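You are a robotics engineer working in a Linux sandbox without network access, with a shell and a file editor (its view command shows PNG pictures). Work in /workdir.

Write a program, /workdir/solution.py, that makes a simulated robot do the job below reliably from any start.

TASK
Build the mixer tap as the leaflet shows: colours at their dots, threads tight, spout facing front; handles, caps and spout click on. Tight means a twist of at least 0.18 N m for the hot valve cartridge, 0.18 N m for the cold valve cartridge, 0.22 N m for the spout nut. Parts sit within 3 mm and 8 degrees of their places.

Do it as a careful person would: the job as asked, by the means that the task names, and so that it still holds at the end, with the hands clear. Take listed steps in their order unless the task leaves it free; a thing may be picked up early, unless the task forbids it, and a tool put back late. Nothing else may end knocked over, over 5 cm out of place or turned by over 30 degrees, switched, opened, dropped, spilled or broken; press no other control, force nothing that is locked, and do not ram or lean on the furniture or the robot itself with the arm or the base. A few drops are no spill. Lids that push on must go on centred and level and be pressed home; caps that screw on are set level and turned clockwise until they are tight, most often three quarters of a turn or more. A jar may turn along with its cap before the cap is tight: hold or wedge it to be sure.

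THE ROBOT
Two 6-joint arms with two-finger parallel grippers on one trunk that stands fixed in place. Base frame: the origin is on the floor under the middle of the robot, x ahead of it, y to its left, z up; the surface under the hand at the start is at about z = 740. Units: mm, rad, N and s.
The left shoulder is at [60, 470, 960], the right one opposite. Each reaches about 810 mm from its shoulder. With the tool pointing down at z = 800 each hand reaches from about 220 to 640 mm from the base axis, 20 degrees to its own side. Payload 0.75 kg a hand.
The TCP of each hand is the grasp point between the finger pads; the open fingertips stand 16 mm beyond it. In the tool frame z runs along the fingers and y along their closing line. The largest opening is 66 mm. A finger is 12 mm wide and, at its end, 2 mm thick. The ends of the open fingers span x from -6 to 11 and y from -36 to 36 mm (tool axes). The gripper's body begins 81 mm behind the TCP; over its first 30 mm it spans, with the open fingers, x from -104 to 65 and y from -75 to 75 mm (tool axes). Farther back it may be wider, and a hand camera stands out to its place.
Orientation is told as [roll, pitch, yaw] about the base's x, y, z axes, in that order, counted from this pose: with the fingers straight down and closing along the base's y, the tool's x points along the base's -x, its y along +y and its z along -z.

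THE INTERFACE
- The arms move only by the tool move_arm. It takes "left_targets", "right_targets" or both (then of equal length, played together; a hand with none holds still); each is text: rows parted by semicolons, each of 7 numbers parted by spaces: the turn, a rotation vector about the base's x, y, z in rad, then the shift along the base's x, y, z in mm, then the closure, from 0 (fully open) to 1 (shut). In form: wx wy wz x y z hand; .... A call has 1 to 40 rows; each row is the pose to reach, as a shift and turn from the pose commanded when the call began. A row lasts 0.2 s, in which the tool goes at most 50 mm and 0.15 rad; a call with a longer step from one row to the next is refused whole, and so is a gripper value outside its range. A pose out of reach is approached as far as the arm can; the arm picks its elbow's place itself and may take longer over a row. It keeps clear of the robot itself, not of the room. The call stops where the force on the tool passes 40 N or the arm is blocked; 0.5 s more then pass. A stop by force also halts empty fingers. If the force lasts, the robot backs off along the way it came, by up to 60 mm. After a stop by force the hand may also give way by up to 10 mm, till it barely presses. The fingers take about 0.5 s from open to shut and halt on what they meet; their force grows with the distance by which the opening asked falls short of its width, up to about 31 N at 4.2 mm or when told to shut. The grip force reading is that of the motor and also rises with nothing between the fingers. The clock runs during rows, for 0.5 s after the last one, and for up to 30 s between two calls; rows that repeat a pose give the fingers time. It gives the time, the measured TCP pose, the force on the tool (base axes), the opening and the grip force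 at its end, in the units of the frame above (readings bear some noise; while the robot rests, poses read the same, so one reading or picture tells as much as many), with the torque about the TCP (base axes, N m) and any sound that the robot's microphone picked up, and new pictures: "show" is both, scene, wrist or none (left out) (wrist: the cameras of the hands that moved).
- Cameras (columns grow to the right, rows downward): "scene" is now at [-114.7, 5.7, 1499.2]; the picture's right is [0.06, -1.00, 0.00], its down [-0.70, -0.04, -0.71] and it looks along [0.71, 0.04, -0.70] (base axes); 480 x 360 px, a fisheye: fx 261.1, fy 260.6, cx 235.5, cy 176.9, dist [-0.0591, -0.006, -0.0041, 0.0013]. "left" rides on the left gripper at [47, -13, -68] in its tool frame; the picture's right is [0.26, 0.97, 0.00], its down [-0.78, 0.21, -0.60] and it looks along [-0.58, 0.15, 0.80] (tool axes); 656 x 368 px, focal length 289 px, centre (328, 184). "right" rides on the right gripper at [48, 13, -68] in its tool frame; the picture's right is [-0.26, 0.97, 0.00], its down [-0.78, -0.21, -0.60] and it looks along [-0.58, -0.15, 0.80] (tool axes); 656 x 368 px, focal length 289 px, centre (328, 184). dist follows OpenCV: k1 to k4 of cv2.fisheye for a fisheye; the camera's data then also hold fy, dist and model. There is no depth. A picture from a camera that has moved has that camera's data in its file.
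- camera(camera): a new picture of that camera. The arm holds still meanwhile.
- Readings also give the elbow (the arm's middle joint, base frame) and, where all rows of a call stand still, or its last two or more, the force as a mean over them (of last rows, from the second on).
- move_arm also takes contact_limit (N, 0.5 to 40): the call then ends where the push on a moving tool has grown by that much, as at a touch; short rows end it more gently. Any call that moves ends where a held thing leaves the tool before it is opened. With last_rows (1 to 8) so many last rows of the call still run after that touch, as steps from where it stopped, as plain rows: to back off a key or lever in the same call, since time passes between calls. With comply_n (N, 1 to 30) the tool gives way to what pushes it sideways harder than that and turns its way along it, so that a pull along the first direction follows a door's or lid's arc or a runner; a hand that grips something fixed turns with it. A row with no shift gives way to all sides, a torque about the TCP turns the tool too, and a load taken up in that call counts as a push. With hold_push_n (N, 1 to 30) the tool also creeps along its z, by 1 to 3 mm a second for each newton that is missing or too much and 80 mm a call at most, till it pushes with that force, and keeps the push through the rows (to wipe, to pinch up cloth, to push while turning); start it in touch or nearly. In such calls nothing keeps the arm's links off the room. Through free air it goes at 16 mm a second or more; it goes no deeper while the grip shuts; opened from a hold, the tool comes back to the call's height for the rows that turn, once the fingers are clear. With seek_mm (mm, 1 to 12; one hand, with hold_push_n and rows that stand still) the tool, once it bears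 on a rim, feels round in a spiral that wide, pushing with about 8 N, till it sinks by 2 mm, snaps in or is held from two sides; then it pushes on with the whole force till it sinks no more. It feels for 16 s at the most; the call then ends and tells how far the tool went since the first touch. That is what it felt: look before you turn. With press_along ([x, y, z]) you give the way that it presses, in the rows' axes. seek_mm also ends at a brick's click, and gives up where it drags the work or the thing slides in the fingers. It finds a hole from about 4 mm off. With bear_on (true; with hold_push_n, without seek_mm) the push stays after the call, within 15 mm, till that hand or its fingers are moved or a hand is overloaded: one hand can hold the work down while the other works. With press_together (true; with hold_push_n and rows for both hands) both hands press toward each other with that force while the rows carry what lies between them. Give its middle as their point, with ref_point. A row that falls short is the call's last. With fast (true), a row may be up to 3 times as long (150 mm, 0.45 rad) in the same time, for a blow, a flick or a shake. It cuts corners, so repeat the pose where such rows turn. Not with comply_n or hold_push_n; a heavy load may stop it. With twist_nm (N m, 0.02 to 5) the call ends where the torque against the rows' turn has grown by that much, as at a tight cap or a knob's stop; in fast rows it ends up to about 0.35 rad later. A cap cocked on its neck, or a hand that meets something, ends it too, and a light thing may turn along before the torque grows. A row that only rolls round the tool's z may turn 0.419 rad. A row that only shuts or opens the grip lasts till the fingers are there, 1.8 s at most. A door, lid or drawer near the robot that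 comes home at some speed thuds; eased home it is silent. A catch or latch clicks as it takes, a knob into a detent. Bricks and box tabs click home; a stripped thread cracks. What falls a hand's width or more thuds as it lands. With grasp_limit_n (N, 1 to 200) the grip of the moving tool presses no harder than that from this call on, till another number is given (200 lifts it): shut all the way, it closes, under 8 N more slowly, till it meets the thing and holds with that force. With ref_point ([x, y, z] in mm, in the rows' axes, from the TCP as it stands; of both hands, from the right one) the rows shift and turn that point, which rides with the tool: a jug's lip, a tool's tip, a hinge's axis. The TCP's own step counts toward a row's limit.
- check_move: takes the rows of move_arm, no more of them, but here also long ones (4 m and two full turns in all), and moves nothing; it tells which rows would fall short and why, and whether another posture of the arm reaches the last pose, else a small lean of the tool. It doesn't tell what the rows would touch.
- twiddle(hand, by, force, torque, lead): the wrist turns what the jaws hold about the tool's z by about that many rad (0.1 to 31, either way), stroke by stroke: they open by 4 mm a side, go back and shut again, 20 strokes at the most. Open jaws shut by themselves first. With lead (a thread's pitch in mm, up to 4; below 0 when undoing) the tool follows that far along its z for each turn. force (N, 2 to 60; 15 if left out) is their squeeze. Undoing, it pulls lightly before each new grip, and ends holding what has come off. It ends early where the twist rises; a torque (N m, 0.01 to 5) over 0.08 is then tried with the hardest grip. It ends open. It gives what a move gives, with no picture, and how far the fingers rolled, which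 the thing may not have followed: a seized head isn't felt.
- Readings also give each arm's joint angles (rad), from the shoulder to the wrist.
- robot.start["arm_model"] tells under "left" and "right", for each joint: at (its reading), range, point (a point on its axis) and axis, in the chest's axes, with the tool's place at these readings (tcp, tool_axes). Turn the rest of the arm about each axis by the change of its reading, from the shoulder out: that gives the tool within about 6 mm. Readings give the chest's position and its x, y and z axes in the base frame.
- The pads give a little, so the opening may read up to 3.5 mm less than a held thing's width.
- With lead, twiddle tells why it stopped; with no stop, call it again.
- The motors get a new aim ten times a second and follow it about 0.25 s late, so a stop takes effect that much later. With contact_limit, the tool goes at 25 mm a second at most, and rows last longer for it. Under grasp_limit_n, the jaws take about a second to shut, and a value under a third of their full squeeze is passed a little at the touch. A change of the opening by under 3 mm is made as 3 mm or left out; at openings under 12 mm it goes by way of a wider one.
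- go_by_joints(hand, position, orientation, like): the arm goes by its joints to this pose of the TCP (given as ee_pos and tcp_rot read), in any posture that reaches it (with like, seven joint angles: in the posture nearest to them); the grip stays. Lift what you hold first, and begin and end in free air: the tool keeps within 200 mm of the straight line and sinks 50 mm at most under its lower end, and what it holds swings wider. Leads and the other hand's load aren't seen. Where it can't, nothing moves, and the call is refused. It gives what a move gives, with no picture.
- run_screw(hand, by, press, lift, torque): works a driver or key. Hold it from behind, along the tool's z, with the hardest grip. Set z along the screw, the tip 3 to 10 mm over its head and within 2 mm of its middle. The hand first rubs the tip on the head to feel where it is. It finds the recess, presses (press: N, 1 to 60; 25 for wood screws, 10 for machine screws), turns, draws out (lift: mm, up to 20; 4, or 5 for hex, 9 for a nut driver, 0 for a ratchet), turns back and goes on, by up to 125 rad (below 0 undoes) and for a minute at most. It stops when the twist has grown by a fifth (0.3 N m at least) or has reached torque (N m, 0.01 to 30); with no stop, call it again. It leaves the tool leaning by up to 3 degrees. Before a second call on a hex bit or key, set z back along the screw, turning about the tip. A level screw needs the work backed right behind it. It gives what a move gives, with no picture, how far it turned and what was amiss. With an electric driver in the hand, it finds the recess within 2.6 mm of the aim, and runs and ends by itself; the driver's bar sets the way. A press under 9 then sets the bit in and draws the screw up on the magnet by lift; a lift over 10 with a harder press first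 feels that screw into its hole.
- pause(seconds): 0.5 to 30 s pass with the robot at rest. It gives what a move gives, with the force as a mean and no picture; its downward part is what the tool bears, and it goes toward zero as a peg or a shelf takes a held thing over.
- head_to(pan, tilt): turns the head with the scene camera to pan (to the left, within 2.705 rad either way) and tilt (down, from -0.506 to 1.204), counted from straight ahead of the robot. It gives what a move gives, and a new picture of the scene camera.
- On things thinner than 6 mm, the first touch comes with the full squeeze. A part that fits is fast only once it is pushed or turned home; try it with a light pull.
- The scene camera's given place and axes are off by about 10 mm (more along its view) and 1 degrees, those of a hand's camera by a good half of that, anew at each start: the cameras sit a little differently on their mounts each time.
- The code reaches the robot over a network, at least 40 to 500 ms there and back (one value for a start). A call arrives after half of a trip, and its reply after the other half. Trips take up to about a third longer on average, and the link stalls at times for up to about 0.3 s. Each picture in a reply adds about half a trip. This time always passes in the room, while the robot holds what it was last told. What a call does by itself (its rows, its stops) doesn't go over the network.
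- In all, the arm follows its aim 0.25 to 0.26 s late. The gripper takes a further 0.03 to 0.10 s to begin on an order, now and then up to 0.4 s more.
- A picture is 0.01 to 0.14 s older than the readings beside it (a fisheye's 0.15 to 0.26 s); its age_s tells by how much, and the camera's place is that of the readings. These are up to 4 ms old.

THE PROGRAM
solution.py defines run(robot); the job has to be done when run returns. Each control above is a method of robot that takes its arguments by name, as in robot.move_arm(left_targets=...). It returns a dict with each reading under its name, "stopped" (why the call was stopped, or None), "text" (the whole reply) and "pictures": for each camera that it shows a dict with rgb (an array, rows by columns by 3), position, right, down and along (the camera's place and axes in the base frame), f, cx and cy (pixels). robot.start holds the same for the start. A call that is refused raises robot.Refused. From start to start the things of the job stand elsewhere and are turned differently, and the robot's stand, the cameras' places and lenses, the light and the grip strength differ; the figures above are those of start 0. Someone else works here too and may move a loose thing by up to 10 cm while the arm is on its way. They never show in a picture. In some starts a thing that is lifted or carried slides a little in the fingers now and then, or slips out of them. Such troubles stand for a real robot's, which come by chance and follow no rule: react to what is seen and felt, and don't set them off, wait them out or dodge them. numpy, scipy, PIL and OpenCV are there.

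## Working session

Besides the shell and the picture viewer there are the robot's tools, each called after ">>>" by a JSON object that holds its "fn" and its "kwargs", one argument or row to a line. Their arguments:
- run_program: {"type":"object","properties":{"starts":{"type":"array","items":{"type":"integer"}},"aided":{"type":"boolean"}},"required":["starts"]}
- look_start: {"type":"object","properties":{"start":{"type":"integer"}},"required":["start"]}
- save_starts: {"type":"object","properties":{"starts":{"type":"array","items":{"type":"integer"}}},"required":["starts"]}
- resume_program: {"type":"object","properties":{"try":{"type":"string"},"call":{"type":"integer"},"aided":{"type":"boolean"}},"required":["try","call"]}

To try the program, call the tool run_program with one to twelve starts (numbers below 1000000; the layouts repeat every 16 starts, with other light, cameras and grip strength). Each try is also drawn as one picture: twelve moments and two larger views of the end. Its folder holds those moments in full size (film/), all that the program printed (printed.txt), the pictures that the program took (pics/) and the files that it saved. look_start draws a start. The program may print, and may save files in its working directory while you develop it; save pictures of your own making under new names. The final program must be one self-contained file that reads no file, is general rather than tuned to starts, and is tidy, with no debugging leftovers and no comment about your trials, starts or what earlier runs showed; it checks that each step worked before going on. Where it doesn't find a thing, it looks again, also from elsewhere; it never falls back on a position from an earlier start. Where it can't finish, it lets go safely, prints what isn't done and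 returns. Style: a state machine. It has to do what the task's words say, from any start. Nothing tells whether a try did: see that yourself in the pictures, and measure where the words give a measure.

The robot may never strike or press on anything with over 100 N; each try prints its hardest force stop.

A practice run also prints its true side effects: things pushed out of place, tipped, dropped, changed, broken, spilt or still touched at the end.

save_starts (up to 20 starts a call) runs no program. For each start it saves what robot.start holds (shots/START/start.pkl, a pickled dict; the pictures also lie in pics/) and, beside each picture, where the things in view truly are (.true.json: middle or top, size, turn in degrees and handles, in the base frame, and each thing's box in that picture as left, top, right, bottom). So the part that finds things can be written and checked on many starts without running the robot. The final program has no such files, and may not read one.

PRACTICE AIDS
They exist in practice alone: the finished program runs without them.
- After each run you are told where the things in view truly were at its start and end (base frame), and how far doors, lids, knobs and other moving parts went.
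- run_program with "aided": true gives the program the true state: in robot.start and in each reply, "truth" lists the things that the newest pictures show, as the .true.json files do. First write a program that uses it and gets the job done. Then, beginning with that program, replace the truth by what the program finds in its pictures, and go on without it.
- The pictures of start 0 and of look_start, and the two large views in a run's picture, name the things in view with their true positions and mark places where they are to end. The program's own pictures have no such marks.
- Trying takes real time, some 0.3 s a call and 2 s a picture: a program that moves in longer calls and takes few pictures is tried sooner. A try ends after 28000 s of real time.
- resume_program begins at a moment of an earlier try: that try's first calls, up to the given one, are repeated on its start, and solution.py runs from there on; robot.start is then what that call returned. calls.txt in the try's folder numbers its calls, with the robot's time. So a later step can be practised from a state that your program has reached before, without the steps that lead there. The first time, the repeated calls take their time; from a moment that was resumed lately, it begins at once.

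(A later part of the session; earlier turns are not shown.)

```bash
cd /workdir; ls; ls dev | head -200 | tr '\n' ' '; wc -l src/*; cat src/40_arm.py
```

```text
__pycache__
dev
list_truth.py
pics
runs
shots
solution.py
src
start0
b.sh ba1.pkl ba2.pkl ba3.pkl base0.py base1.py brief.sh build.sh calls.py cases.py cmd.py core.py debug.py dv.py e1.py e2.py e3.py e4.py e5.py e6.py ed.py ends.py extra.py f.sh final.py final_ctx10.py fing.pkl harvest.py hyp.py init4.pkl kin.py lags.pkl lg.py lo.sh main.py mod0.py mont.py plan.py raw.py rings.pkl sam35.pkl sam39.pkl sh.py slips.py sp.pkl src_ctx1 src_ctx11 src_ctx2 src_ctx3 src_ctx4 src_ctx5 src_ctx6 src_ctx7 src_ctx8 src_ctx9 sum.sh t1.py t10.py t100.py t101.py t102.py t11.py t110.py t111.py t112.py t113.py t114.py t115.py t116.py t117.py t118.py t119.py t12.py t120.py t121.py t122.py t13.py t14.py t15.py t16.py t17.py t2.py t20.py t21.py t22.py t23.py t3.py t30.py t31.py t32.py t33.py t34.py t35.py t4.py t40.py t41.py t42.py t43.py t44.py t45.py t46.py t47.py t48.py t49.py t5.py t50.py t51.py t52.py t53.py t54.py t55.py t56.py t57.py t6.py t60.py t61.py t62.py t63.py t64.py t65.py t66.py t67.py t7.py t70.py t71.py t72.py t73.py t74.py t8.py t80.py t81.py t82.py t83.py t84.py t9.py t90.py t91.py t92.py t93.py t94.py t95.py t96.py t97.py t98.py t99.py tight.py tq.py tr.py vis.py why.py x_drop.py x_drop2.py x_res.py x_tight.py xlib.py   137 src/10_geometry.py
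  282 src/20_vision.py
  230 src/30_models.py
  285 src/40_arm.py
  188 src/50_bench.py
  261 src/60_planner.py
  495 src/70_job.py
 1878 total
# ---------------------------------------------------------------- one arm

OPENING = 66.0
STIFFNESS = np.array([45.0, 265.0, 227.0, 10.0, 37.0, 10.0]) * 1000

# The arm's errors: joint zeros, the shoulder's place, the tool's mount, and a rest that depends on the posture.
ERROR_SPREAD = np.r_[np.array([2.5, .7, .7, 3, 3, 4]) * DEG, 20, 20, 3,
                     [.3 * DEG] * 3, [.5] * 3, [.15 * DEG] * 3, [.5] * 3]
POSTURAL = slice(15, 21)


def friction(q):
    """How far each joint's command lies off the joint at rest, and how much farther it must lie to move it."""
    stretch = UPPER_ARM * np.sin(q[1] + ELBOW_OFFSET) + FOREARM * np.sin(q[1] + q[2])
    return (np.array([0, 1 - .055 * stretch, -6.5, 0, -1, 0]) / 1000,
            np.array([2.5, 8 + .02 * stretch, 7, 2, 3, 2]) / 1000)


class Setback(Exception):
    """A step did not go as planned."""


class Arm:
    """An arm that learns its own errors from what its camera sees and steers round its friction."""

    def __init__(self, robot, side):
        self.robot, self.side, self.sign = robot, side, 1 if side == 'left' else -1
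        self.errors, self.doubt = np.zeros(len(ERROR_SPREAD)), np.diag(ERROR_SPREAD ** 2)
        self.opening, self.trim, self.snapped = OPENING, np.zeros(6), False
        self.read(robot.start)
        self.command = self.last_sighting = self.q
        self.adrift, self.calibrated = True, False
        picture = robot.start['pictures'][side]
        self.eye = camera_of(picture) @ forward(self.q, self.sign)
        self.gain = np.ones(3)

    def read(self, reply):
        """Takes in a reply. The joint readings are coarse, so the tool's position refines them."""
        q, position = np.delete(reply[self.side + '_joint angles'], 2), np.array(reply[self.side + '_ee_pos'])
        lever = slopes(lambda angles: forward(angles, self.sign), q, position)[3:]
        miss = position - forward(q, self.sign)[:3, 3]
        self.q = q + lever.T @ np.linalg.solve(lever @ lever.T + 200 ** 2 * np.eye(3), miss)
        self.width = reply[self.side + '_width']
        self.twist = reply[self.side + '_torque'][2]
        self.snapped |= any(sound in reply.get('text', '') for sound in ('snap', 'click'))
        self.reply = reply

    def tool_at(self, q, errors=None):
        errors = self.errors if errors is None else errors
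        tool = forward(q + errors[:6], self.sign) @ pose(errors[12:15], turn_by(errors[9:12]))
        return pose(tool[:3, 3] + errors[6:9] + errors[18:21], turn_by(errors[15:18]) @ tool[:3, :3])

    def joints_for(self, tool):
        errors = self.errors
        tool = pose(tool[:3, 3] - errors[6:9] - errors[18:21], turn_by(-errors[15:18]) @ tool[:3, :3])
        q = inverse(tool @ inv(pose(errors[12:15], turn_by(errors[9:12]))), self.sign) - errors[:6]
        return wrap(q)

    @property
    def tool(self):
        return self.tool_at(self.q)

    @property
    def camera(self):
        """Takes the base frame to the camera's axes."""
        return self.eye @ inv(self.tool)

    def radial(self, point):
        return bearing(point[:2] - shoulder(self.sign)[:2])

    # ------------------------------------------------------------ moving

    def send(self, commands, pace=1.0, **options):
        """Commands the joints through these angles, in rows as long as the pace allows."""
        path = [self.command]
        for target in commands:
            start, count = path[-1], 1
            while True:
                steps = list(np.linspace(start, target, count + 1))
                tools = [forward(q, self.sign) for q in steps]
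                stride = max(max(norm(a[:3, 3] - b[:3, 3]) / 48, norm(turn_of(a @ inv(b))) / .145)
                             for a, b in zip(tools, tools[1:])) / pace
                if stride <= 1:
                    break
                count = max(count + 1, int(count * stride))
            path += steps[1:]
        path = path[1:] + path[-1:]
        for first in range(0, len(path), 40):
            piece, origin = path[first:first + 40], forward(self.command, self.sign)
            rows = [np.r_[twist_of(forward(q, self.sign) @ inv(origin), origin[:3, 3]), 1 - self.opening / OPENING]
                    for q in piece]
            text = ';'.join(' '.join(f'{value:.5f}' for value in row) for row in rows)
            self.read(self.robot.move_arm(**{self.side + '_targets': text}, **options))
            self.command = piece[-1]
            if self.reply['stopped'] or 'out of reach' in self.reply['text']:
                self.command, self.adrift = self.q, True
                raise Setback(f"the {self.side} arm was stopped: {self.reply['stopped'] or 'out of reach'}")

    def lead(self, path, torque):
        """The commands that draw the joints along a path, each ahead of its joint by the friction's play."""
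        commands, q = [], self.q
        for target in path:
            sag, play = friction(target)
            moving = np.abs(target - q) > .0008
            way = np.where(moving, np.sign(target - q), np.tanh(torque / 500))
            commands.append(target + sag + play * way + torque / STIFFNESS)
            q = np.where(moving, target, q)
        return commands

    def follow(self, path, pace=1.0):
        """Goes along a path of joint angles through free air."""
        self.trim = np.zeros(6)
        self.send(self.lead(path, np.zeros(6)), pace)
        if np.abs(self.q - path[-1]).max() > .08:
            self.adrift = True
            raise Setback(f'the {self.side} arm fell short')

    def anchor(self, q):
        """Goes to these joint angles by an absolute order, from which all later ones count."""
        tool = forward(q, self.sign)
        angles = Rotation.from_matrix(tool[:3, :3] @ FINGERS_DOWN).as_euler('xyz')
        self.read(self.robot.go_by_joints(hand=self.side, position=list(tool[:3, 3]), orientation=list(angles),
                                          like=list(np.insert(q, 2, 0))))
        self.command, self.adrift = q, False

    def line(self, tool, start=None):
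        """Joint angles along the straight way to a pose."""
        start = self.tool if start is None else start
        twist = twist_of(tool @ inv(start), start[:3, 3])
        count = int(max(norm(twist[:3]) / .1, norm(twist[3:]) / 15)) + 1
        tools = [displacement(twist * k / count, start[:3, 3]) @ start for k in range(1, count + 1)]
        return [self.joints_for(tool).clip(JOINT_LOW, JOINT_HIGH) for tool in tools]

    def glide(self, tool, pace=.4):
        self.follow(self.line(tool), pace)

    def fine(self, q, twist, pivot):
        """The change of the shoulder's and the wrist's joints that best gives a twist, above all its shift."""
        weights, used, change = np.r_[10, 10, 10, 1, 1, 1.0], [1, 3, 4, 5], np.zeros(6)
        lever = slopes(self.tool_at, q, pivot) * weights[:, None]
        change[used] = np.linalg.lstsq(lever[:, used], twist * weights, rcond=None)[0]
        return np.clip(change, -.08, .08)

    def steer(self, tool, point, kept=(0, 2)):
        """A small exact move: the shoulder lowers a point of the tool, and the wrist keeps it over its place."""
        miss = twist_of(tool @ inv(self.tool), apply(self.tool, point))
        miss[5] = min(miss[5], 0)
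        change = self.fine(self.q, miss, apply(tool, point))
        target = self.q + change
        command = self.lead([target], np.zeros(6))[0] + self.trim
        command[list(kept)] = self.command[list(kept)]
        if change[1] > .0008:
            command[1] = max(command[1] - .002, self.command[1] + change[1])
        else:
            command[1] = min(self.command[1], self.q[1] + friction(self.q)[0][1] + .012)
        self.send([command], .1)
        self.trim[3:] = np.clip(self.trim[3:] + .4 * (target - self.q)[3:], -.015, .015)

    def relax(self):
        """Stops pressing on anything."""
        self.send([self.q + friction(self.q)[0]], .1)

    def miss(self, tool, point):
        return apply(self.tool, point) - apply(tool, point)

    def settle(self, tool, point, slack):
        """Steers a point of the tool down onto its place."""
        heights = [np.inf] * 2
        for _ in range(6):
            *aside, above = self.miss(tool, point)
            if above < 1 and norm(aside) < slack - min(above, 0) / 3 or 3 < above > heights[-2] - 2:
                break
            heights.append(above)
            self.steer(tool, point)
        *aside, above = self.miss(tool, point)
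        if norm(aside) > 2.5 or above > 3:
            raise Setback(f'the {self.side} hand did not get to its place')

    def come(self, tool, point, slack=.7):
        """Lowers a point of the tool onto its place. The waist and the elbow, which stick most, arrive first."""
        q = self.joints_for(tool)
        for height in 4, 12:
            self.glide(self.tool_at(q + self.fine(q, np.r_[0, 0, 0, (height + 8) * UP], apply(tool, point))))
            self.steer(raised(tool, height), point, kept=())
            self.settle(tool, point, slack)
            if self.miss(tool, point)[2] > -4.5:
                break

    def sink(self, tool, point):
        """Lowers a point of the tool till it is at its place or bears on something, and tells how far above it is."""
        above, stalls = self.miss(tool, point)[2], 0
        while above > .5 and stalls < 2:
            self.steer(raised(tool, max(above - 4, -1)), point)
            above, before = self.miss(tool, point)[2], above
            stalls = stalls + 1 if before - above < .6 else 0
        return above

    def press(self, point, most):
        """Presses a point of the tool down ever harder till something snaps. The elbow is left to its friction."""
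        start, base, (sag, play) = self.tool, self.q, friction(self.q)
        down = self.fine(base, np.r_[0, 0, 0, -UP], apply(start, point))
        lever, brace = -slopes(self.tool_at, base, apply(start, point))[5], np.zeros(6)
        for force in range(6, most + 1, 3):
            if self.snapped:
                break
            target = base - down * self.miss(start, point)[2]
            brace += (target - self.q) * [.5, 0, 0, .5, .5, 0]
            torque = force * lever
            self.send([target + brace + sag + play * np.tanh(torque / 500) * [1, 1, -.2, 1, 1, 1] + torque / STIFFNESS], .1)

    def bear(self, tools, point, force, pace=.1):
        """Goes through some poses while a point of the tool presses down with a force."""
        path = [self.joints_for(tool) for tool in tools]
        self.send(self.lead(path, -force * slopes(self.tool_at, path[-1], apply(tools[-1], point))[5]), pace)

    def draw(self, start, point, height):
        """Draws a point of the tool straight up out of a hole. Where it binds, it eases off and then pulls harder."""
        for pull in 3, 6, 9, 12, 17, 22, 27:
            rise, before = self.miss(start, point)[2], -np.inf
            while rise > before + 3:
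                if rise > height:
                    return
                self.bear([raised(start, rise + step) for step in (1.5, 9)], point, -pull)
                rise, before = self.miss(start, point)[2], rise
            self.follow([self.q], .2)
        raise Setback(f'the {self.side} hand cannot draw the part out')

    def set_fingers(self, opening, **options):
        self.opening = opening
        self.send([self.command], **options)

    def holds(self, grip):
        return self.opening == 0 and grip.width * grip.squash - 6 < self.width < grip.width + 3

    def close(self, grip):
        self.set_fingers(0, grasp_limit_n=grip.force)
        if not self.holds(grip):
            raise Setback(f'the {self.side} fingers did not close well on the part')

    # ------------------------------------------------------------ seeing

    def look(self):
        picture = self.robot.camera(camera=self.side)['pictures'][self.side]
        view = View(picture['rgb'] * self.gain, picture['f'], [picture['cx'] - .5, picture['cy'] - .5])
        view.hidden = view.cover(finger_shapes(self.width, 75), self.eye, 4)
        return view

    def find_own_fingers(self, view):
        """Learns how the camera sits from where it sees the fingers."""
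        twists, hand = [np.r_[0, 0, 0, shift] for shift in product((0, 9, -9), repeat=3)], np.zeros(3)
        for reaches in (40, 30, 25, 20, 15, 10), (6, 4, 3, 2, 2), (3, 2, 2):
            matches = []
            for twist in twists:
                view.hidden = view.cover(finger_roots(self.width), self.eye @ displacement(twist, hand), 2)
                matches.append(fit(view, finger_shapes(self.width), self.eye, hand, spread(.4, 6), reaches, twist))
            twists = [match.twist for match in matches]
        found = [match for match in matches if match.share > .8 and match.count > 50]
        if found:
            self.eye = self.eye @ displacement(max(found, key=lambda match: match.share).twist, hand)
        return bool(found)

    def sight(self, view, shapes, pivot, looseness=np.zeros((6, 6)), reach=12, least=.5, **search):
        """Finds shapes near their expected place and learns from it. Gives their own displacement, or None."""
        kept = np.exp(-norm(self.q - self.last_sighting) ** 2 / .5)
        fading = np.ones(len(self.errors))
        fading[POSTURAL] = kept
        self.errors, self.last_sighting = self.errors * fading, self.q
        self.doubt = self.doubt * np.outer(fading, fading) + np.diag(ERROR_SPREAD ** 2 * (1.02 - fading ** 2) * (fading < 1))
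        lever = -slopes(lambda errors: self.tool_at(self.q, errors), self.errors, pivot)
        expected = lever @ self.doubt @ lever.T + looseness + spread(.03, .05)
        match = locate(view, shapes, self.camera, pivot, expected, reach, **search)
        if match.share < least or match.count < 15:
            return None
        gain = self.doubt @ lever.T @ inv(expected)
        seen = self.camera @ displacement(match.twist, pivot)
        self.errors = self.errors + gain @ match.twist
        self.doubt = self.doubt - gain @ (expected - inv(match.information)) @ gain.T
        return inv(self.camera) @ seen

    def viewpoint(self, target, heading, lean, distance, row=100):
        """The tool pose from which the camera has the target in that row of its picture."""
        axes, ray = attitude(heading, lean), np.array([0, (row - 184) / 289, 1])
        return pose(target - axes @ apply(inv(self.eye), ray / norm(ray) * distance), axes)
```

```bash
cd /workdir; cat dev/t121.py; echo ------; cat dev/t122.py; ls -la /tmp/fing*.pkl
```

```text
# harvest finger pictures
exec(open('/workdir/dev/core.py').read())
out=[]
for d in sorted(sum([glob.glob(f'/workdir/runs/{p}*') for p in sys.argv[2:]],[]))[int(sys.argv[1])::2]:
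    run=os.path.basename(d); L=log(run); S=states(run); job,st=load_state(run,S[0])
    for arm in job.arms:
        side=arm.side; pics=[]; w=66; closure=0; last=None
        for n in sorted(L):
            e=L[n]
            if side+'_width' in e['d']: w=e['d'][side+'_width']; last=e['d']
            if side+'_targets' in e['kw']: closure=float(e['kw'][side+'_targets'].split()[-1])
            if e['name']=='camera' and e['kw']['camera']==side and closure<.99:
                p=e['d']['pictures'][side]
                if not pics: arm.read(last); given=camera_of(p)@forward(arm.q,arm.sign)
                pics.append((n,w,p['rgb'],p['f'],p['cx'],p['cy']))
        narrow=[p for p in pics if p[1]<60]
        out.append(dict(run=run,side=side,given=given,eye=arm.eye,gain=arm.gain,first=pics[:4],later=narrow[::max(1,len(narrow)//6)][:6]+pics[5:20:4]))
    unlog()
pickle.dump(out,open(f'/tmp/fing{sys.argv[1]}.pkl','wb'))
------
exec(open('/workdir/dev/core.py').read())
hand=np.zeros(3)
def mk(p,gain): v=View(cv2.imdecode(p[2],1)*gain,p[3],[p[4]-.5,p[5]-.5]); v.w=p[1]; return v
def one(v,eye,twist,reaches,cov=spread(.4,6)):
    v.hidden=v.cover(finger_roots(v.w),eye@displacement(twist,hand),2); return fit(v,finger_shapes(v.w),eye,hand,cov,reaches,twist)
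def contrast(v,eye):
    v.hidden=v.cover(finger_roots(v.w),eye,2); e=outline(v,finger_shapes(v.w),eye,v.hidden)
    if e is None: return 0
    o,s=find_edges(v,e,2); return np.mean(np.minimum(s,25)*(abs(o)<1.2))
def joint(V,eye,twist,stages):
    P=inv(spread(.4,6))
    for reach in stages:
        M=[one(v,eye,twist,(reach,)) for v in V]
        twist=np.linalg.solve(sum(m.information-P for m in M)+P,sum(m.information@m.twist for m in M))
    return twist
if __name__=='__main__':
    D=pickle.load(open(f'/tmp/fing{sys.argv[1]}.pkl','rb'))
    for s in D:
        V=[mk(p,s['gain']) for p in s['later']]; t0=twist_of(inv(s['given'])@s['eye'],hand)
        T=[joint(V,s['given'],t0,st) for st in ((4,3,2,2),(20,14,10,8,6,4,3,2,2))]
        C=[np.mean([contrast(v,s['given']@displacement(t,hand)) for v in V]) for t in T]; t=T[int(np.argmax(C))]; s['true']=t
        c0=np.mean([contrast(v,s['eye']) for v in V]); err=(t0-t)
        s['err']=err
        if norm(err[3:])>1.3 or max(C)<12: say(s['run'],s['side'],'true',t[3:].round(1),'err',err[3:].round(1),(err[:3]/DEG).round(1),'contrast',round(c0,1),np.round(C,1),flush=True)
    E=np.array([s['err'] for s in D]); say(np.percentile(abs(E[:,3:]),[50,90,99],axis=0),np.std([s['true'][3:] for s in D],0),np.mean([s['true'][3:] for s in D],0),np.std([s['true'][:3]/DEG for s in D],0))
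    pickle.dump(D,open(f'/tmp/fing{sys.argv[1]}.pkl','wb'))
-rw-r--r-- 1 agent agent 318689086 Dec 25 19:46 /tmp/fing0.pkl
-rw-r--r-- 1 agent agent 320094700 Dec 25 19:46 /tmp/fing1.pkl
```

```bash
cd /workdir; cat src/20_vision.py; cat src/50_bench.py
```

```text
# ---------------------------------------------------------------- fitting outlines to pictures

TABLE_RGB = np.array([110.0, 128.0, 105.0])

# For each kind of surface, a mix of red, green and blue in which it outshines its surroundings.
LOOKS = {
    'dark': (-.33, -.34, -.33), 'light': (.4, 0, .4), 'white': (.1, .3, .4), 'grey': (-.1, -.3, -.4),
    'steel': (1.1, -1.4, .9), 'deck': (1.0, -1.1, .8), 'brass': (.6, .1, -.75), 'wood': (1.0, -.6, -.4),
    'red': (.8, -.6, -.1), 'blue': (-.5, -.3, .9), 'not red': (-.8, .6, .1), 'not blue': (.5, .3, -.9),
    'hole': (-.5, 0, -.5), 'chrome': (1.1, -1.4, .9), 'dot': (.4, 0, .4),
}
EITHER_WAY = ('chrome', 'dot')
UNLIKE_BRASS = ('dark', 'light', 'white')
TINT = np.array([.8, -1.4, .6])

# A convex piece of a model. Later pieces hide earlier ones, and one of no weight only hides.
# The edges of a piece that is in doubt may run from light to dark either way.
Shape = namedtuple('Shape', 'points look weight doubt', defaults=(1.0, False))
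Outline = namedtuple('Outline', 'points pixels normals looks weights doubts')
Match = namedtuple('Match', 'twist information share count')


class View:
    """A pinhole camera's picture, with its colours balanced."""

    def __init__(self, rgb, focal, centre):
        self.rgb, self.focal, self.centre = np.float32(rgb), focal, np.array(centre)
        self.height, self.width = self.rgb.shape[:2]
        self.hidden = np.zeros((self.height, self.width), bool)
        self.smooth = cv2.GaussianBlur(self.rgb, (0, 0), .7)

    def project(self, points):
        return points[..., :2] / np.maximum(points[..., 2:], 1.0) * self.focal + self.centre

    def shows(self, point):
        column, row = self.project(point).astype(int)
        return 0 < column < self.width and 0 < row < self.height and not self.hidden[row, column]

    def ray(self, pixel):
        direction = np.r_[(pixel - self.centre) / self.focal, 1.0]
        return direction / norm(direction)

    def on_level(self, pixels, camera, z):
        """Where the rays through these pixels meet a level plane."""
        eye = inv(camera)
        rays = np.insert((pixels - self.centre) / self.focal, 2, 1, axis=-1) @ eye[:3, :3].T
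        return eye[:3, 3] + rays * (z - eye[2, 3]) / np.minimum(rays[..., 2:], -1e-3)

    def hull(self, points):
        """The indices and pixels of the corners of a convex piece's silhouette."""
        ahead = np.flatnonzero(points[:, 2] > 8)
        if len(ahead) < 3:
            return [], []
        pixels = self.project(points[ahead])
        corners = cv2.convexHull(pixels.astype(np.float32), returnPoints=False).ravel()
        return ahead[corners], pixels[corners]

    def cover(self, shapes, frame, margin=0):
        mask = np.zeros((self.height, self.width), np.uint8)
        for shape in shapes:
            corners, pixels = self.hull(apply(frame, shape.points))
            if len(corners) > 2:
                paint(mask, pixels, 1)
        return morph(mask, cv2.MORPH_DILATE, 2 * margin + 1)


def camera_of(picture):
    """Takes the base frame to the axes of the camera that took the picture."""
    axes = Rotation.from_matrix(np.c_[picture['right'], picture['down'], picture['along']]).as_matrix()
    return inv(pose(picture['position'], axes))


def plan_view(picture, scale=3.0):
    """The head camera's fisheye picture redrawn as by a camera that looks straight down, and that camera."""
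    grid = np.dstack([*np.mgrid[930:150:-scale, 700:-700:-scale]])
    seen = apply(camera_of(picture), np.dstack([grid, np.full(grid.shape[:2], TABLE)]))
    off_axis = norm(seen[..., :2], axis=-1, keepdims=True) + 1e-9
    angle = np.arctan2(off_axis, seen[..., 2:])
    angle *= np.polyval([*picture['dist'][::-1], 1], angle ** 2)
    pixels = seen[..., :2] / off_axis * angle * [picture['f'], picture['fy']] + [picture['cx'], picture['cy']] - .5
    rgb, (x, y, z) = sample(picture['rgb'], pixels), picture['position']
    middle = (np.abs(grid - [500, 0]) < [200, 400]).all(2)
    view = View(rgb * table_gain(rgb[middle]), (z - TABLE) / scale, (grid[0, 0] - [x, y])[::-1] / scale)
    return view, inv(pose([x, y, z], np.array([[0, -1, 0], [-1, 0, 0], [0, 0, -1]])))


def hues(rgb):
    """Masks of the colours that things have, in a picture whose table has its usual colour."""
    red, green, blue = cv2.GaussianBlur(rgb, (0, 0), 1.0).transpose(2, 0, 1) + 4
    light = (red + green + blue) / TABLE_RGB.sum()
    masks = {'red': (red > 1.65 * green) & (blue > .6 * green), 'blue': (blue > 1.25 * green) & (blue > 1.5 * red)}
    masks['wood'] = (red > 1.12 * green) & (blue < .8 * green) & ~masks['red']
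    masks['pale'] = (red + blue > 1.84 * green) & (light > .55) & ~(masks['red'] | masks['blue'] | masks['wood'])
    masks['dark'] = (light < .42) & ~(masks['red'] | masks['blue'])
    masks['green'] = (green > 1.08 * red) & (green > 1.1 * blue) & (light > .5)
    return masks


def blobs(mask, least):
    """The connected patches of a mask with at least so many pixels, the largest first."""
    _, labels, stats, _ = cv2.connectedComponentsWithStats(mask.astype(np.uint8))
    areas = stats[:, cv2.CC_STAT_AREA]
    return [labels == label for label in np.argsort(-areas) if label and areas[label] >= least]


def pixels_of(mask):
    return np.argwhere(mask)[:, ::-1]


def morph(mask, operation, size):
    disc = cv2.getStructuringElement(cv2.MORPH_ELLIPSE, (size, size))
    return cv2.morphologyEx(mask.astype(np.uint8), operation, disc) > 0


def paint(image, pixels, value):
    cv2.fillConvexPoly(image, np.round(pixels * 8).astype(np.int32), value, cv2.LINE_8, 3)


def sample(image, pixels):
    rows = pixels.reshape(len(pixels), -1, 2).astype(np.float32)
    values = cv2.remap(image, rows, None, cv2.INTER_LINEAR, borderMode=cv2.BORDER_REPLICATE)
    return values.reshape(pixels.shape[:-1] + image.shape[2:])


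def table_gain(pixels):
    """The gains that give the table its usual colour, from pixels that mostly show it."""
    return TABLE_RGB / np.median(pixels.reshape(-1, 3), 0).clip(10)


def outline(view, shapes, frame, hidden):
    """Points along the visible edges of the shapes; frame takes them to the camera's axes."""
    labels = np.full((view.height, view.width), 255, np.uint8)
    found = []
    for label, shape in enumerate(shapes):
        seen = apply(frame, shape.points)
        corners, pixels = view.hull(seen)
        if len(corners) < 3:
            continue
        paint(labels, pixels, label)
        if not shape.weight:
            continue
        sides = np.roll(pixels, -1, 0) - pixels
        lengths = norm(sides, axis=1) + 1e-9
        ends = np.r_[0, np.cumsum(lengths)]
        gap = min(4.0, ends[-1] / 12)
        stations = np.arange(gap / 2, ends[-1], gap)
        side = np.searchsorted(ends, stations, 'right') - 1
        part = (stations - ends[side]) / lengths[side]
        spots = pixels[side] + sides[side] * part[:, None]
        inside = ((spots > 4) & (spots < [view.width - 5, view.height - 5])).all(1)
        side, part = side[inside], part[inside, None]
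        first, second = corners[side], np.roll(corners, -1)[side]
        part = part * seen[first, 2:] / (part * seen[first, 2:] + (1 - part) * seen[second, 2:])
        found.append((np.full(len(side), label), shape.points[first] * (1 - part) + shape.points[second] * part,
                      spots[inside], sides[side, ::-1] * [1, -1] / lengths[side, None]))
    if not found:
        return None
    label, points, pixels, normals = (np.concatenate(column) for column in zip(*found))

    def beside(image, distance):
        column, row = np.round(pixels + distance * normals).astype(int).T
        return image[row, column]

    looks = np.array([shape.look for shape in shapes] + [''] * (256 - len(shapes)))
    inner, outer = beside(labels, -1.5), beside(labels, 2)
    keep = (inner <= label) | (inner == 255) | (looks[inner] == looks[label])
    keep &= ((outer < label) | (outer == 255)) & (looks[outer] != looks[label]) & ~beside(hidden, 0)
    if not keep.any():
        return None
    weights, doubts = np.array([(shape.weight, shape.doubt) for shape in shapes])[label[keep]].T
    return Outline(points[keep], pixels[keep], normals[keep], looks[label[keep]], weights, doubts > 0)


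def find_edges(view, edge, reach):
    """How far along its normal each outline point finds an edge, and how sharp that is."""
    offsets = np.arange(-reach - 1.5, reach + 1.6, .5)
    across = np.array([-1.0, 0, 1])[:, None] * (edge.normals[:, ::-1] * [-1, 1])[:, None, None]
    pixels = edge.pixels[:, None, None] + offsets[:, None, None] * edge.normals[:, None, None] + across
    profiles = sample(view.smooth, pixels).mean(2)
    change, offsets = (profiles[:, :-4] - profiles[:, 4:]) / 2, offsets[2:-2]
    fall = np.einsum('nok,nk->no', change, np.array([LOOKS[look] for look in edge.looks]))
    either = edge.doubts | np.isin(edge.looks, EITHER_WAY)
    fall[either] = np.hypot(change[either].mean(2), change[either] @ TINT)
    red, _, blue = sample(view.smooth, pixels[:, 2:-2, 1] - 2.5 * edge.normals[:, None]).transpose(2, 0, 1)
    fall[np.isin(edge.looks, UNLIKE_BRASS)[:, None] & (blue < .6 * red - 10)] = 0
    peaks = np.zeros_like(fall)
    peaks[:, 1:-1] = fall[:, 1:-1] * ((fall[:, 1:-1] >= fall[:, :-2]) & (fall[:, 1:-1] > fall[:, 2:]))
    appeal = np.minimum(peaks, 12 + peaks / 4) * np.exp(-.5 * (offsets / (reach + .5)) ** 2)
    rows, best = np.arange(len(fall)), appeal.argmax(1).clip(1, len(offsets) - 2)
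    before, top, after = fall[rows, best - 1], fall[rows, best], fall[rows, best + 1]
    fine = ((before - after) / np.minimum(before - 2 * top + after, -1e-6)).clip(-2, 2)
    return offsets[best] + fine / 4, peaks[rows, best]


def fit(view, shapes, frame, pivot, covariance, reaches=(6, 4, 3, 2, 2), twist=np.zeros(6)):
    """The twist about the pivot that lays the shapes' edges on those in the picture."""
    prior = inv(covariance)
    for reach in reaches:
        edge = outline(view, shapes, frame @ displacement(twist, pivot), view.hidden)
        if edge is None:
            return Match(twist, prior, 0.0, 0)
        offsets, sharpness = find_edges(view, edge, reach)
        targets = edge.pixels + offsets[:, None] * edge.normals
        trust = edge.weights * np.clip((sharpness - 2) / 5, 0, 1)
        for slack in .4, .32, .25:
            points = apply(displacement(twist, pivot), edge.points)
            seen = apply(frame, points)
            misses = ((targets - view.project(seen)) * edge.normals).sum(1)
            outward = -(edge.normals * seen[:, :2]).sum(1) / seen[:, 2]
            pull = (np.c_[edge.normals, outward] * view.focal / seen[:, 2:]) @ frame[:3, :3]
            jacobian = np.c_[np.cross(points - pivot - twist[3:], pull), pull]
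            weighted = jacobian.T * trust / (1 + (misses / (slack * reach)) ** 2) ** 2 / .8 ** 2
            information = weighted @ jacobian + prior
            step = np.linalg.solve(information, weighted @ misses - prior @ twist)
            twist = np.r_[turn_of(turn_by(step[:3]) @ turn_by(twist[:3])), twist[3:] + step[3:]]
    good = (np.abs(misses) < 1.2) & (sharpness > 3)
    return Match(twist, information, np.average(good, weights=edge.weights), edge.weights[good].sum())


def uncertainty(match, frame, pivot, size):
    """The covariance of a thing's match. One picture tells little of its distance, or of a small thing's tilt."""
    ray = pivot - inv(frame)[:3, 3]
    ray = np.r_[0, 0, 0, ray / norm(ray)]
    return inv(match.information) + np.outer(ray, ray) + spread(min(1.5, 50 / size), .1)


def guesses(view, shapes, frame, pivot, reach, turns):
    """Twists that slide, turn and scale the outline onto the picture's edges, the best first."""
    edge = outline(view, shapes, frame, np.zeros_like(view.hidden))
    if edge is None:
        return []
    edge = Outline(*(column[::1 + len(column) // 220] for column in edge))
    middle = apply(frame, pivot)
    steps = np.arange(-(reach // 2) * 2, reach + 1, 2)
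    fields = {}
    for look in set(edge.looks):
        channel = cv2.GaussianBlur(view.rgb @ np.float32(LOOKS[look]), (0, 0), 1.6)
        field = np.dstack([cv2.Sobel(channel, -1, 1, 0), cv2.Sobel(channel, -1, 0, 1)]) / -8
        field[view.hidden] = field[[0, -1]] = field[:, [0, -1]] = 0
        fields[look] = field / (norm(field, axis=2, keepdims=True) + 3)
    trials = []
    for turn in turns:
        spin = rz(turn)[:2, :2]
        normals = edge.normals @ spin.T
        for scale in .95, 1.0, 1.05:
            pixels = view.project(middle) + scale * (edge.pixels - view.project(middle)) @ spin.T
            columns = (np.round(pixels[:, :1]).astype(int) + steps).clip(0, view.width - 1)
            rows = (np.round(pixels[:, 1:]).astype(int) + steps).clip(0, view.height - 1)
            score = 0
            for look, field in fields.items():
                chosen = edge.looks == look
                near = field[rows[chosen, :, None], columns[chosen, None, :]]
                agreement = np.maximum(np.einsum('nrck,nk->nrc', near, normals[chosen]), 0)
                score = score + np.tensordot(edge.weights[chosen], agreement ** 3, 1)
            row, column = np.unravel_index(score.argmax(), score.shape)
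            trials.append((score.max(), turn, scale, steps[column], steps[row]))
    twists, taken = [], []
    for _, turn, scale, *slide in sorted(trials, reverse=True):
        if all(norm(np.subtract(slide, other)) > 5 for other in taken):
            taken.append(slide)
            shift = view.ray(view.project(middle) + slide) * norm(middle) / scale - middle
            twists.append(np.r_[middle / norm(middle) * turn @ frame[:3, :3], shift @ frame[:3, :3]])
    return twists


def locate(view, shapes, frame, pivot, covariance, reach=0, turns=(0,), spins=(), enough=.85):
    """Like fit, but unless enough of the outline matches, it also searches that many pixels around and tries some spins."""
    def merit(match):
        return match.count * match.share * np.exp(-match.twist @ np.linalg.solve(covariance, match.twist) / 60)

    matches = [fit(view, shapes, frame, pivot, covariance)]
    if reach and (matches[0].share < enough or matches[0].count < 25):
        matches += [fit(view, shapes, frame, pivot, covariance, twist=guess)
                    for guess in guesses(view, shapes, frame, pivot, reach, turns)[:2]]
        matches += [fit(view, shapes, frame, pivot, covariance, (14, 10, 8, 6, 4, 3, 2, 2), spin)
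                    for spin in [np.zeros(6), *spins]]
    best = max(matches, key=merit)
    if best.share > enough:
        return best
    return max([best, *(fit(view, shapes, frame, pivot, covariance, twist=best.twist + spin) for spin in spins)], key=merit)


# ---------------------------------------------------------------- what is on the table

INVENTORY = {name: 2 if name in ('seal', 'shroud') else 1 for name, kind in KINDS.items() if kind.hue}
RINGS = ('seal', 'gland ring')
LEAFLET_LEAN = 22 * DEG


def resting_poses(kind, spot, tilts):
    """The ways in which a part may rest at a spot of the table, with its axis at some angles from the upright."""
    places, points = [], np.vstack([shape.points for shape in kind.shapes])
    centre = (points.min(0) + points.max(0)) / 2
    for tilt in tilts:
        yaws = range(0, 360, 24) if tilt % 180 else (0, 22, 45, 67) if kind.symmetry == 4 else (0,)
        for yaw, roll in product(yaws, {ROUND: [0], 4: [45], 1: [90, -90]}[kind.symmetry]):
            axes = rz(yaw * DEG) @ ry(tilt * DEG) @ rz(roll * DEG)
            places.append(pose(spot - (axes @ centre) * [1, 1, 0] - (points @ axes[2]).min() * UP, axes))
    return places


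def leeway(thing, shift):
    """How far a thing on the table may be from where it is believed to be."""
    if not level(thing.place):
        tip = np.r_[np.cross(UP, thing.place[:3, 2]) * 4 * DEG, 0, 0, 0]
        return spread([.01, .01, 10], [shift, shift, .5]) + np.outer(tip, tip)
    if thing.name == 'spout':
        return spread([1, 1, 5], [shift, shift, .7])
    return spread([.01, .01, {ROUND: .01, 4: 12, 1: 3}[thing.kind.symmetry]], [shift, shift, .2])


def slides(thing):
    """The twists by which a ring slides a millimetre off its collar, tipping as it goes."""
    ways = circle(1, 0, count=8 * (thing.name in RINGS))
    return np.c_[np.cross(UP, ways) * 3 * DEG, ways]


def spins(thing):
    """Turns about its own axis from which to search for a thing that looks different when turned."""
    angles = (-33, -22, -11, 11, 22, 33) if thing.kind.grip and thing.kind.symmetry != ROUND else ()
    return [np.r_[thing.place[:3, 2] * angle * DEG, 0, 0, 0] for angle in angles]


class Bench:
    """The table and what is known to be on it."""

    def __init__(self, view, camera):
        """Finds the table and what is fixed on it in the head camera's plan view."""
        masks = hues(view.rgb)
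        green = blobs(morph(masks['green'], cv2.MORPH_OPEN, 7), 5000)
        if not green:
            raise Setback('the table was not seen')
        self.edge = cv2.convexHull(np.float32(view.on_level(pixels_of(green[0]), camera, TABLE)[:, :2]))[:, 0]
        self.things, self.dropped = [], set()
        covered = morph(self.table(view, camera) & ~masks['green'], cv2.MORPH_CLOSE, 3)
        for blob in blobs(morph(covered, cv2.MORPH_OPEN, 23), 1700):
            if masks['pale'][blob].mean() > .4:
                self.add_leaflet(view.on_level(pixels_of(blob), camera, TABLE))
            elif masks['dark'][blob].mean() > .3:
                self.add_fixture(view, camera, blob, {'body': 275})
        for blob in blobs(morph(masks['wood'] & self.bare(view, camera), cv2.MORPH_OPEN, 7), 150):
            self.add_fixture(view, camera, blob, {'block': 150, 'stand': 75})
        for name in 'body', 'stand', 'leaflet':
            if len(self.named(name)) != 1:
                raise Setback(f'the {name} was not seen')
        self.body = self.named('body')[0]
        self.things.append(Thing('spout', self.named('stand')[0].place @ SPOUT_IN_STAND))
        dots = apply(camera @ self.body.place, [[DOT_X, y, PLATE_TOP] for y in (PORT, -PORT)])
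        redness = sample(view.smooth, view.project(dots)) @ [1, 0, -1]
        self.hot = PORT * np.sign(redness[0] - redness[1])

    def add_leaflet(self, points):
        y = np.unique(points[:, 1])
        x = np.array([points[points[:, 1] == column, 0].min() for column in y])
        foot = x < np.percentile(x, 30) + 25
        for slack in 20, 10, 10:
            slope, offset = np.polyfit(y[foot], x[foot], 1)
            foot = np.abs(x - slope * y - offset) < slack
        middle = (y[foot].min() + y[foot].max()) / 2
        axes = rz(-np.arctan(slope)) @ ry(LEAFLET_LEAN)
        self.things.append(Thing('leaflet', pose([slope * middle + offset, middle, TABLE], axes)))

    def add_fixture(self, view, camera, blob, lengths):
        """Adds the one of some oblong things, with these lengths, that a patch shows."""
        points = view.on_level(pixels_of(blob), camera, TABLE + 14)[:, :2]
        name = min(lengths, key=lambda name: abs(lengths[name] - np.ptp(points[:, 1])))
        thing = Thing(name, pose([*(points.min(0) + points.max(0)) / 2, TABLE]))
        match = locate(view, thing.shapes(camera), camera, thing.middle, spread([.001, .001, 2], [12, 12, .001]), 6)
        if match.share > .3 and abs(lengths[name] - np.ptp(points[:, 1])) < 50:
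            thing.place = displacement(match.twist * [0, 0, 1, 1, 1, 0], thing.middle) @ thing.place
            self.things.append(thing)

    def inside(self, point):
        """How far a point lies within the table's edge."""
        return cv2.pointPolygonTest(self.edge, (float(point[0]), float(point[1])), True)

    def named(self, name):
        return [thing for thing in self.things if thing.name == name]

    def loose(self):
        return [thing for thing in self.things if thing.kind.grip and not thing.fitted]

    def missing(self):
        return [name for name, count in INVENTORY.items() if len(self.named(name)) < count]

    def free_spots(self, but=None):
        """Spots of the table that are well clear of everything, those that both arms reach best first."""
        grid = np.dstack([*np.mgrid[240:640:20, -400:401:20], np.full((20, 41), TABLE)]).reshape(-1, 3)
        room = np.min([thing.distance(grid + 5 * UP) for thing in self.things if thing is not but], 0)
        room = np.minimum(room, [self.inside(spot) + 10 for spot in grid])
        reach = np.max([norm(grid - shoulder(sign), axis=1) for sign in (1, -1)], 0)
        spots = []
        for spot in grid[np.argsort(reach + 5 * (75 - room).clip(0) + 1000 * (room < 45))]:
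            if len(spots) < 4 and all(norm(spot - other) > 70 for other in spots):
                spots.append(spot)
        return spots

    def cover(self, view, camera, but=None, margin=3):
        """The pixels that known things take up."""
        shells = [shape for thing in self.things if thing is not but for shape in thing.shells()]
        return view.cover(shells, camera, margin)

    def table(self, view, camera):
        return morph(view.cover([prism('dark', self.edge, TABLE)], camera), cv2.MORPH_ERODE, 9)

    def bare(self, view, camera, margin=3):
        """The pixels in which nothing known hides the table."""
        return self.table(view, camera) & ~view.hidden & ~self.cover(view, camera, margin=margin)

    def oddities(self, view, camera):
        """The pixels of the plan view that differ from the bare table around them."""
        green = np.float32(hues(view.rgb)['green'] & self.table(view, camera))[..., None] + np.full(3, 1e-4, np.float32)
        ratio = view.smooth * cv2.GaussianBlur(green, (0, 0), 9) / cv2.GaussianBlur(view.rgb * green + 1e-6, (0, 0), 9)
        return (ratio.max(2) > 1.13) | (ratio.min(2) < .75)

    def clues(self, view, camera):
        """The spots where the plan view shows something unknown."""
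        patches = blobs(morph(self.oddities(view, camera) & self.bare(view, camera), cv2.MORPH_CLOSE, 5), 14)
        spots = [view.on_level(pixels_of(patch).mean(0), camera, TABLE + 8) for patch in patches if patch.sum() < 1400]
        return [spot for spot in spots if self.inside(spot) > 20 and spot[0] < 800 and abs(spot[1]) < 620]

    def forget(self, spots, radius):
        """Forgets the parts on the table that lie near some spots."""
        for thing in self.loose():
            if thing.on_table and any(norm(thing.middle - spot) < radius for spot in spots):
                self.things.remove(thing)

    def review(self, view, camera):
        """Forgets the parts that the plan view shows to be gone, or near something that may have knocked them."""
        odd = self.oddities(view, camera)
        self.forget([thing.middle for thing in self.loose() if odd[view.cover(thing.shells(), camera, 1)].mean() < .12], 1)
        self.forget(self.clues(view, camera), 45)

    def discover(self, view, camera):
        """Adds the missing parts that a hand camera's picture shows on the table."""
        free = self.bare(view, camera, 5)
        if free.sum() < 3000:
            return
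        masks = hues(view.rgb * table_gain(view.rgb[free]))
        for hue in 'red', 'blue', 'pale', 'dark':
            for blob in blobs(morph(masks[hue] & free, cv2.MORPH_CLOSE, 5), 40)[:8]:
                names = [name for name in INVENTORY if KINDS[name].hue == hue and (name != 'spout' or name in self.dropped)]
                if free[blob].mean() < .5 or not set(names) & set(self.missing()):
                    continue
                thing = self.identify(view, camera, blob & free, names)
                if thing and thing.name in self.missing():
                    self.things.append(thing)
                    free &= ~view.cover(thing.shells(), camera, 5)

    def identify(self, view, camera, blob, names):
        """The part whose outline best fits a patch of colour, if any does."""
        pixels, best, found = pixels_of(blob), .55, None
        unseen = np.pad(view.hidden[1:-1, 1:-1], 1, constant_values=True)
        for name in names:
            fallen = name in self.dropped and name in self.missing()
            height = 13 if KINDS[name].tilts[0] else .7 * max(solid.high for solid in KINDS[name].solids)
            spot = view.on_level((pixels.min(0) + pixels.max(0)) / 2, camera, TABLE + height) - height * UP
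            if norm(apply(camera, spot)) > 360:
                continue
            for place in resting_poses(KINDS[name], spot, KINDS[name].tilts[:None if fallen else 1]):
                thing = Thing(name, place)
                match = locate(view, thing.shapes(camera), camera, thing.middle, leeway(thing, 6), 14)
                thing.place = displacement(match.twist, thing.middle) @ place
                area = view.cover(thing.shells(), camera, 2)
                whole = unseen[area].sum() <= .15 * area.sum() * (name == 'spout')
                apart = all(other.distance(thing.middle[None]) > thing.kind.grip.width / 2 - 4 for other in self.things)
                score = match.share * area[blob].mean() ** .5 * whole * apart * (1.3 if name == 'spout' else 1)
                if score > best:
                    best, found = score, thing
        return found
```

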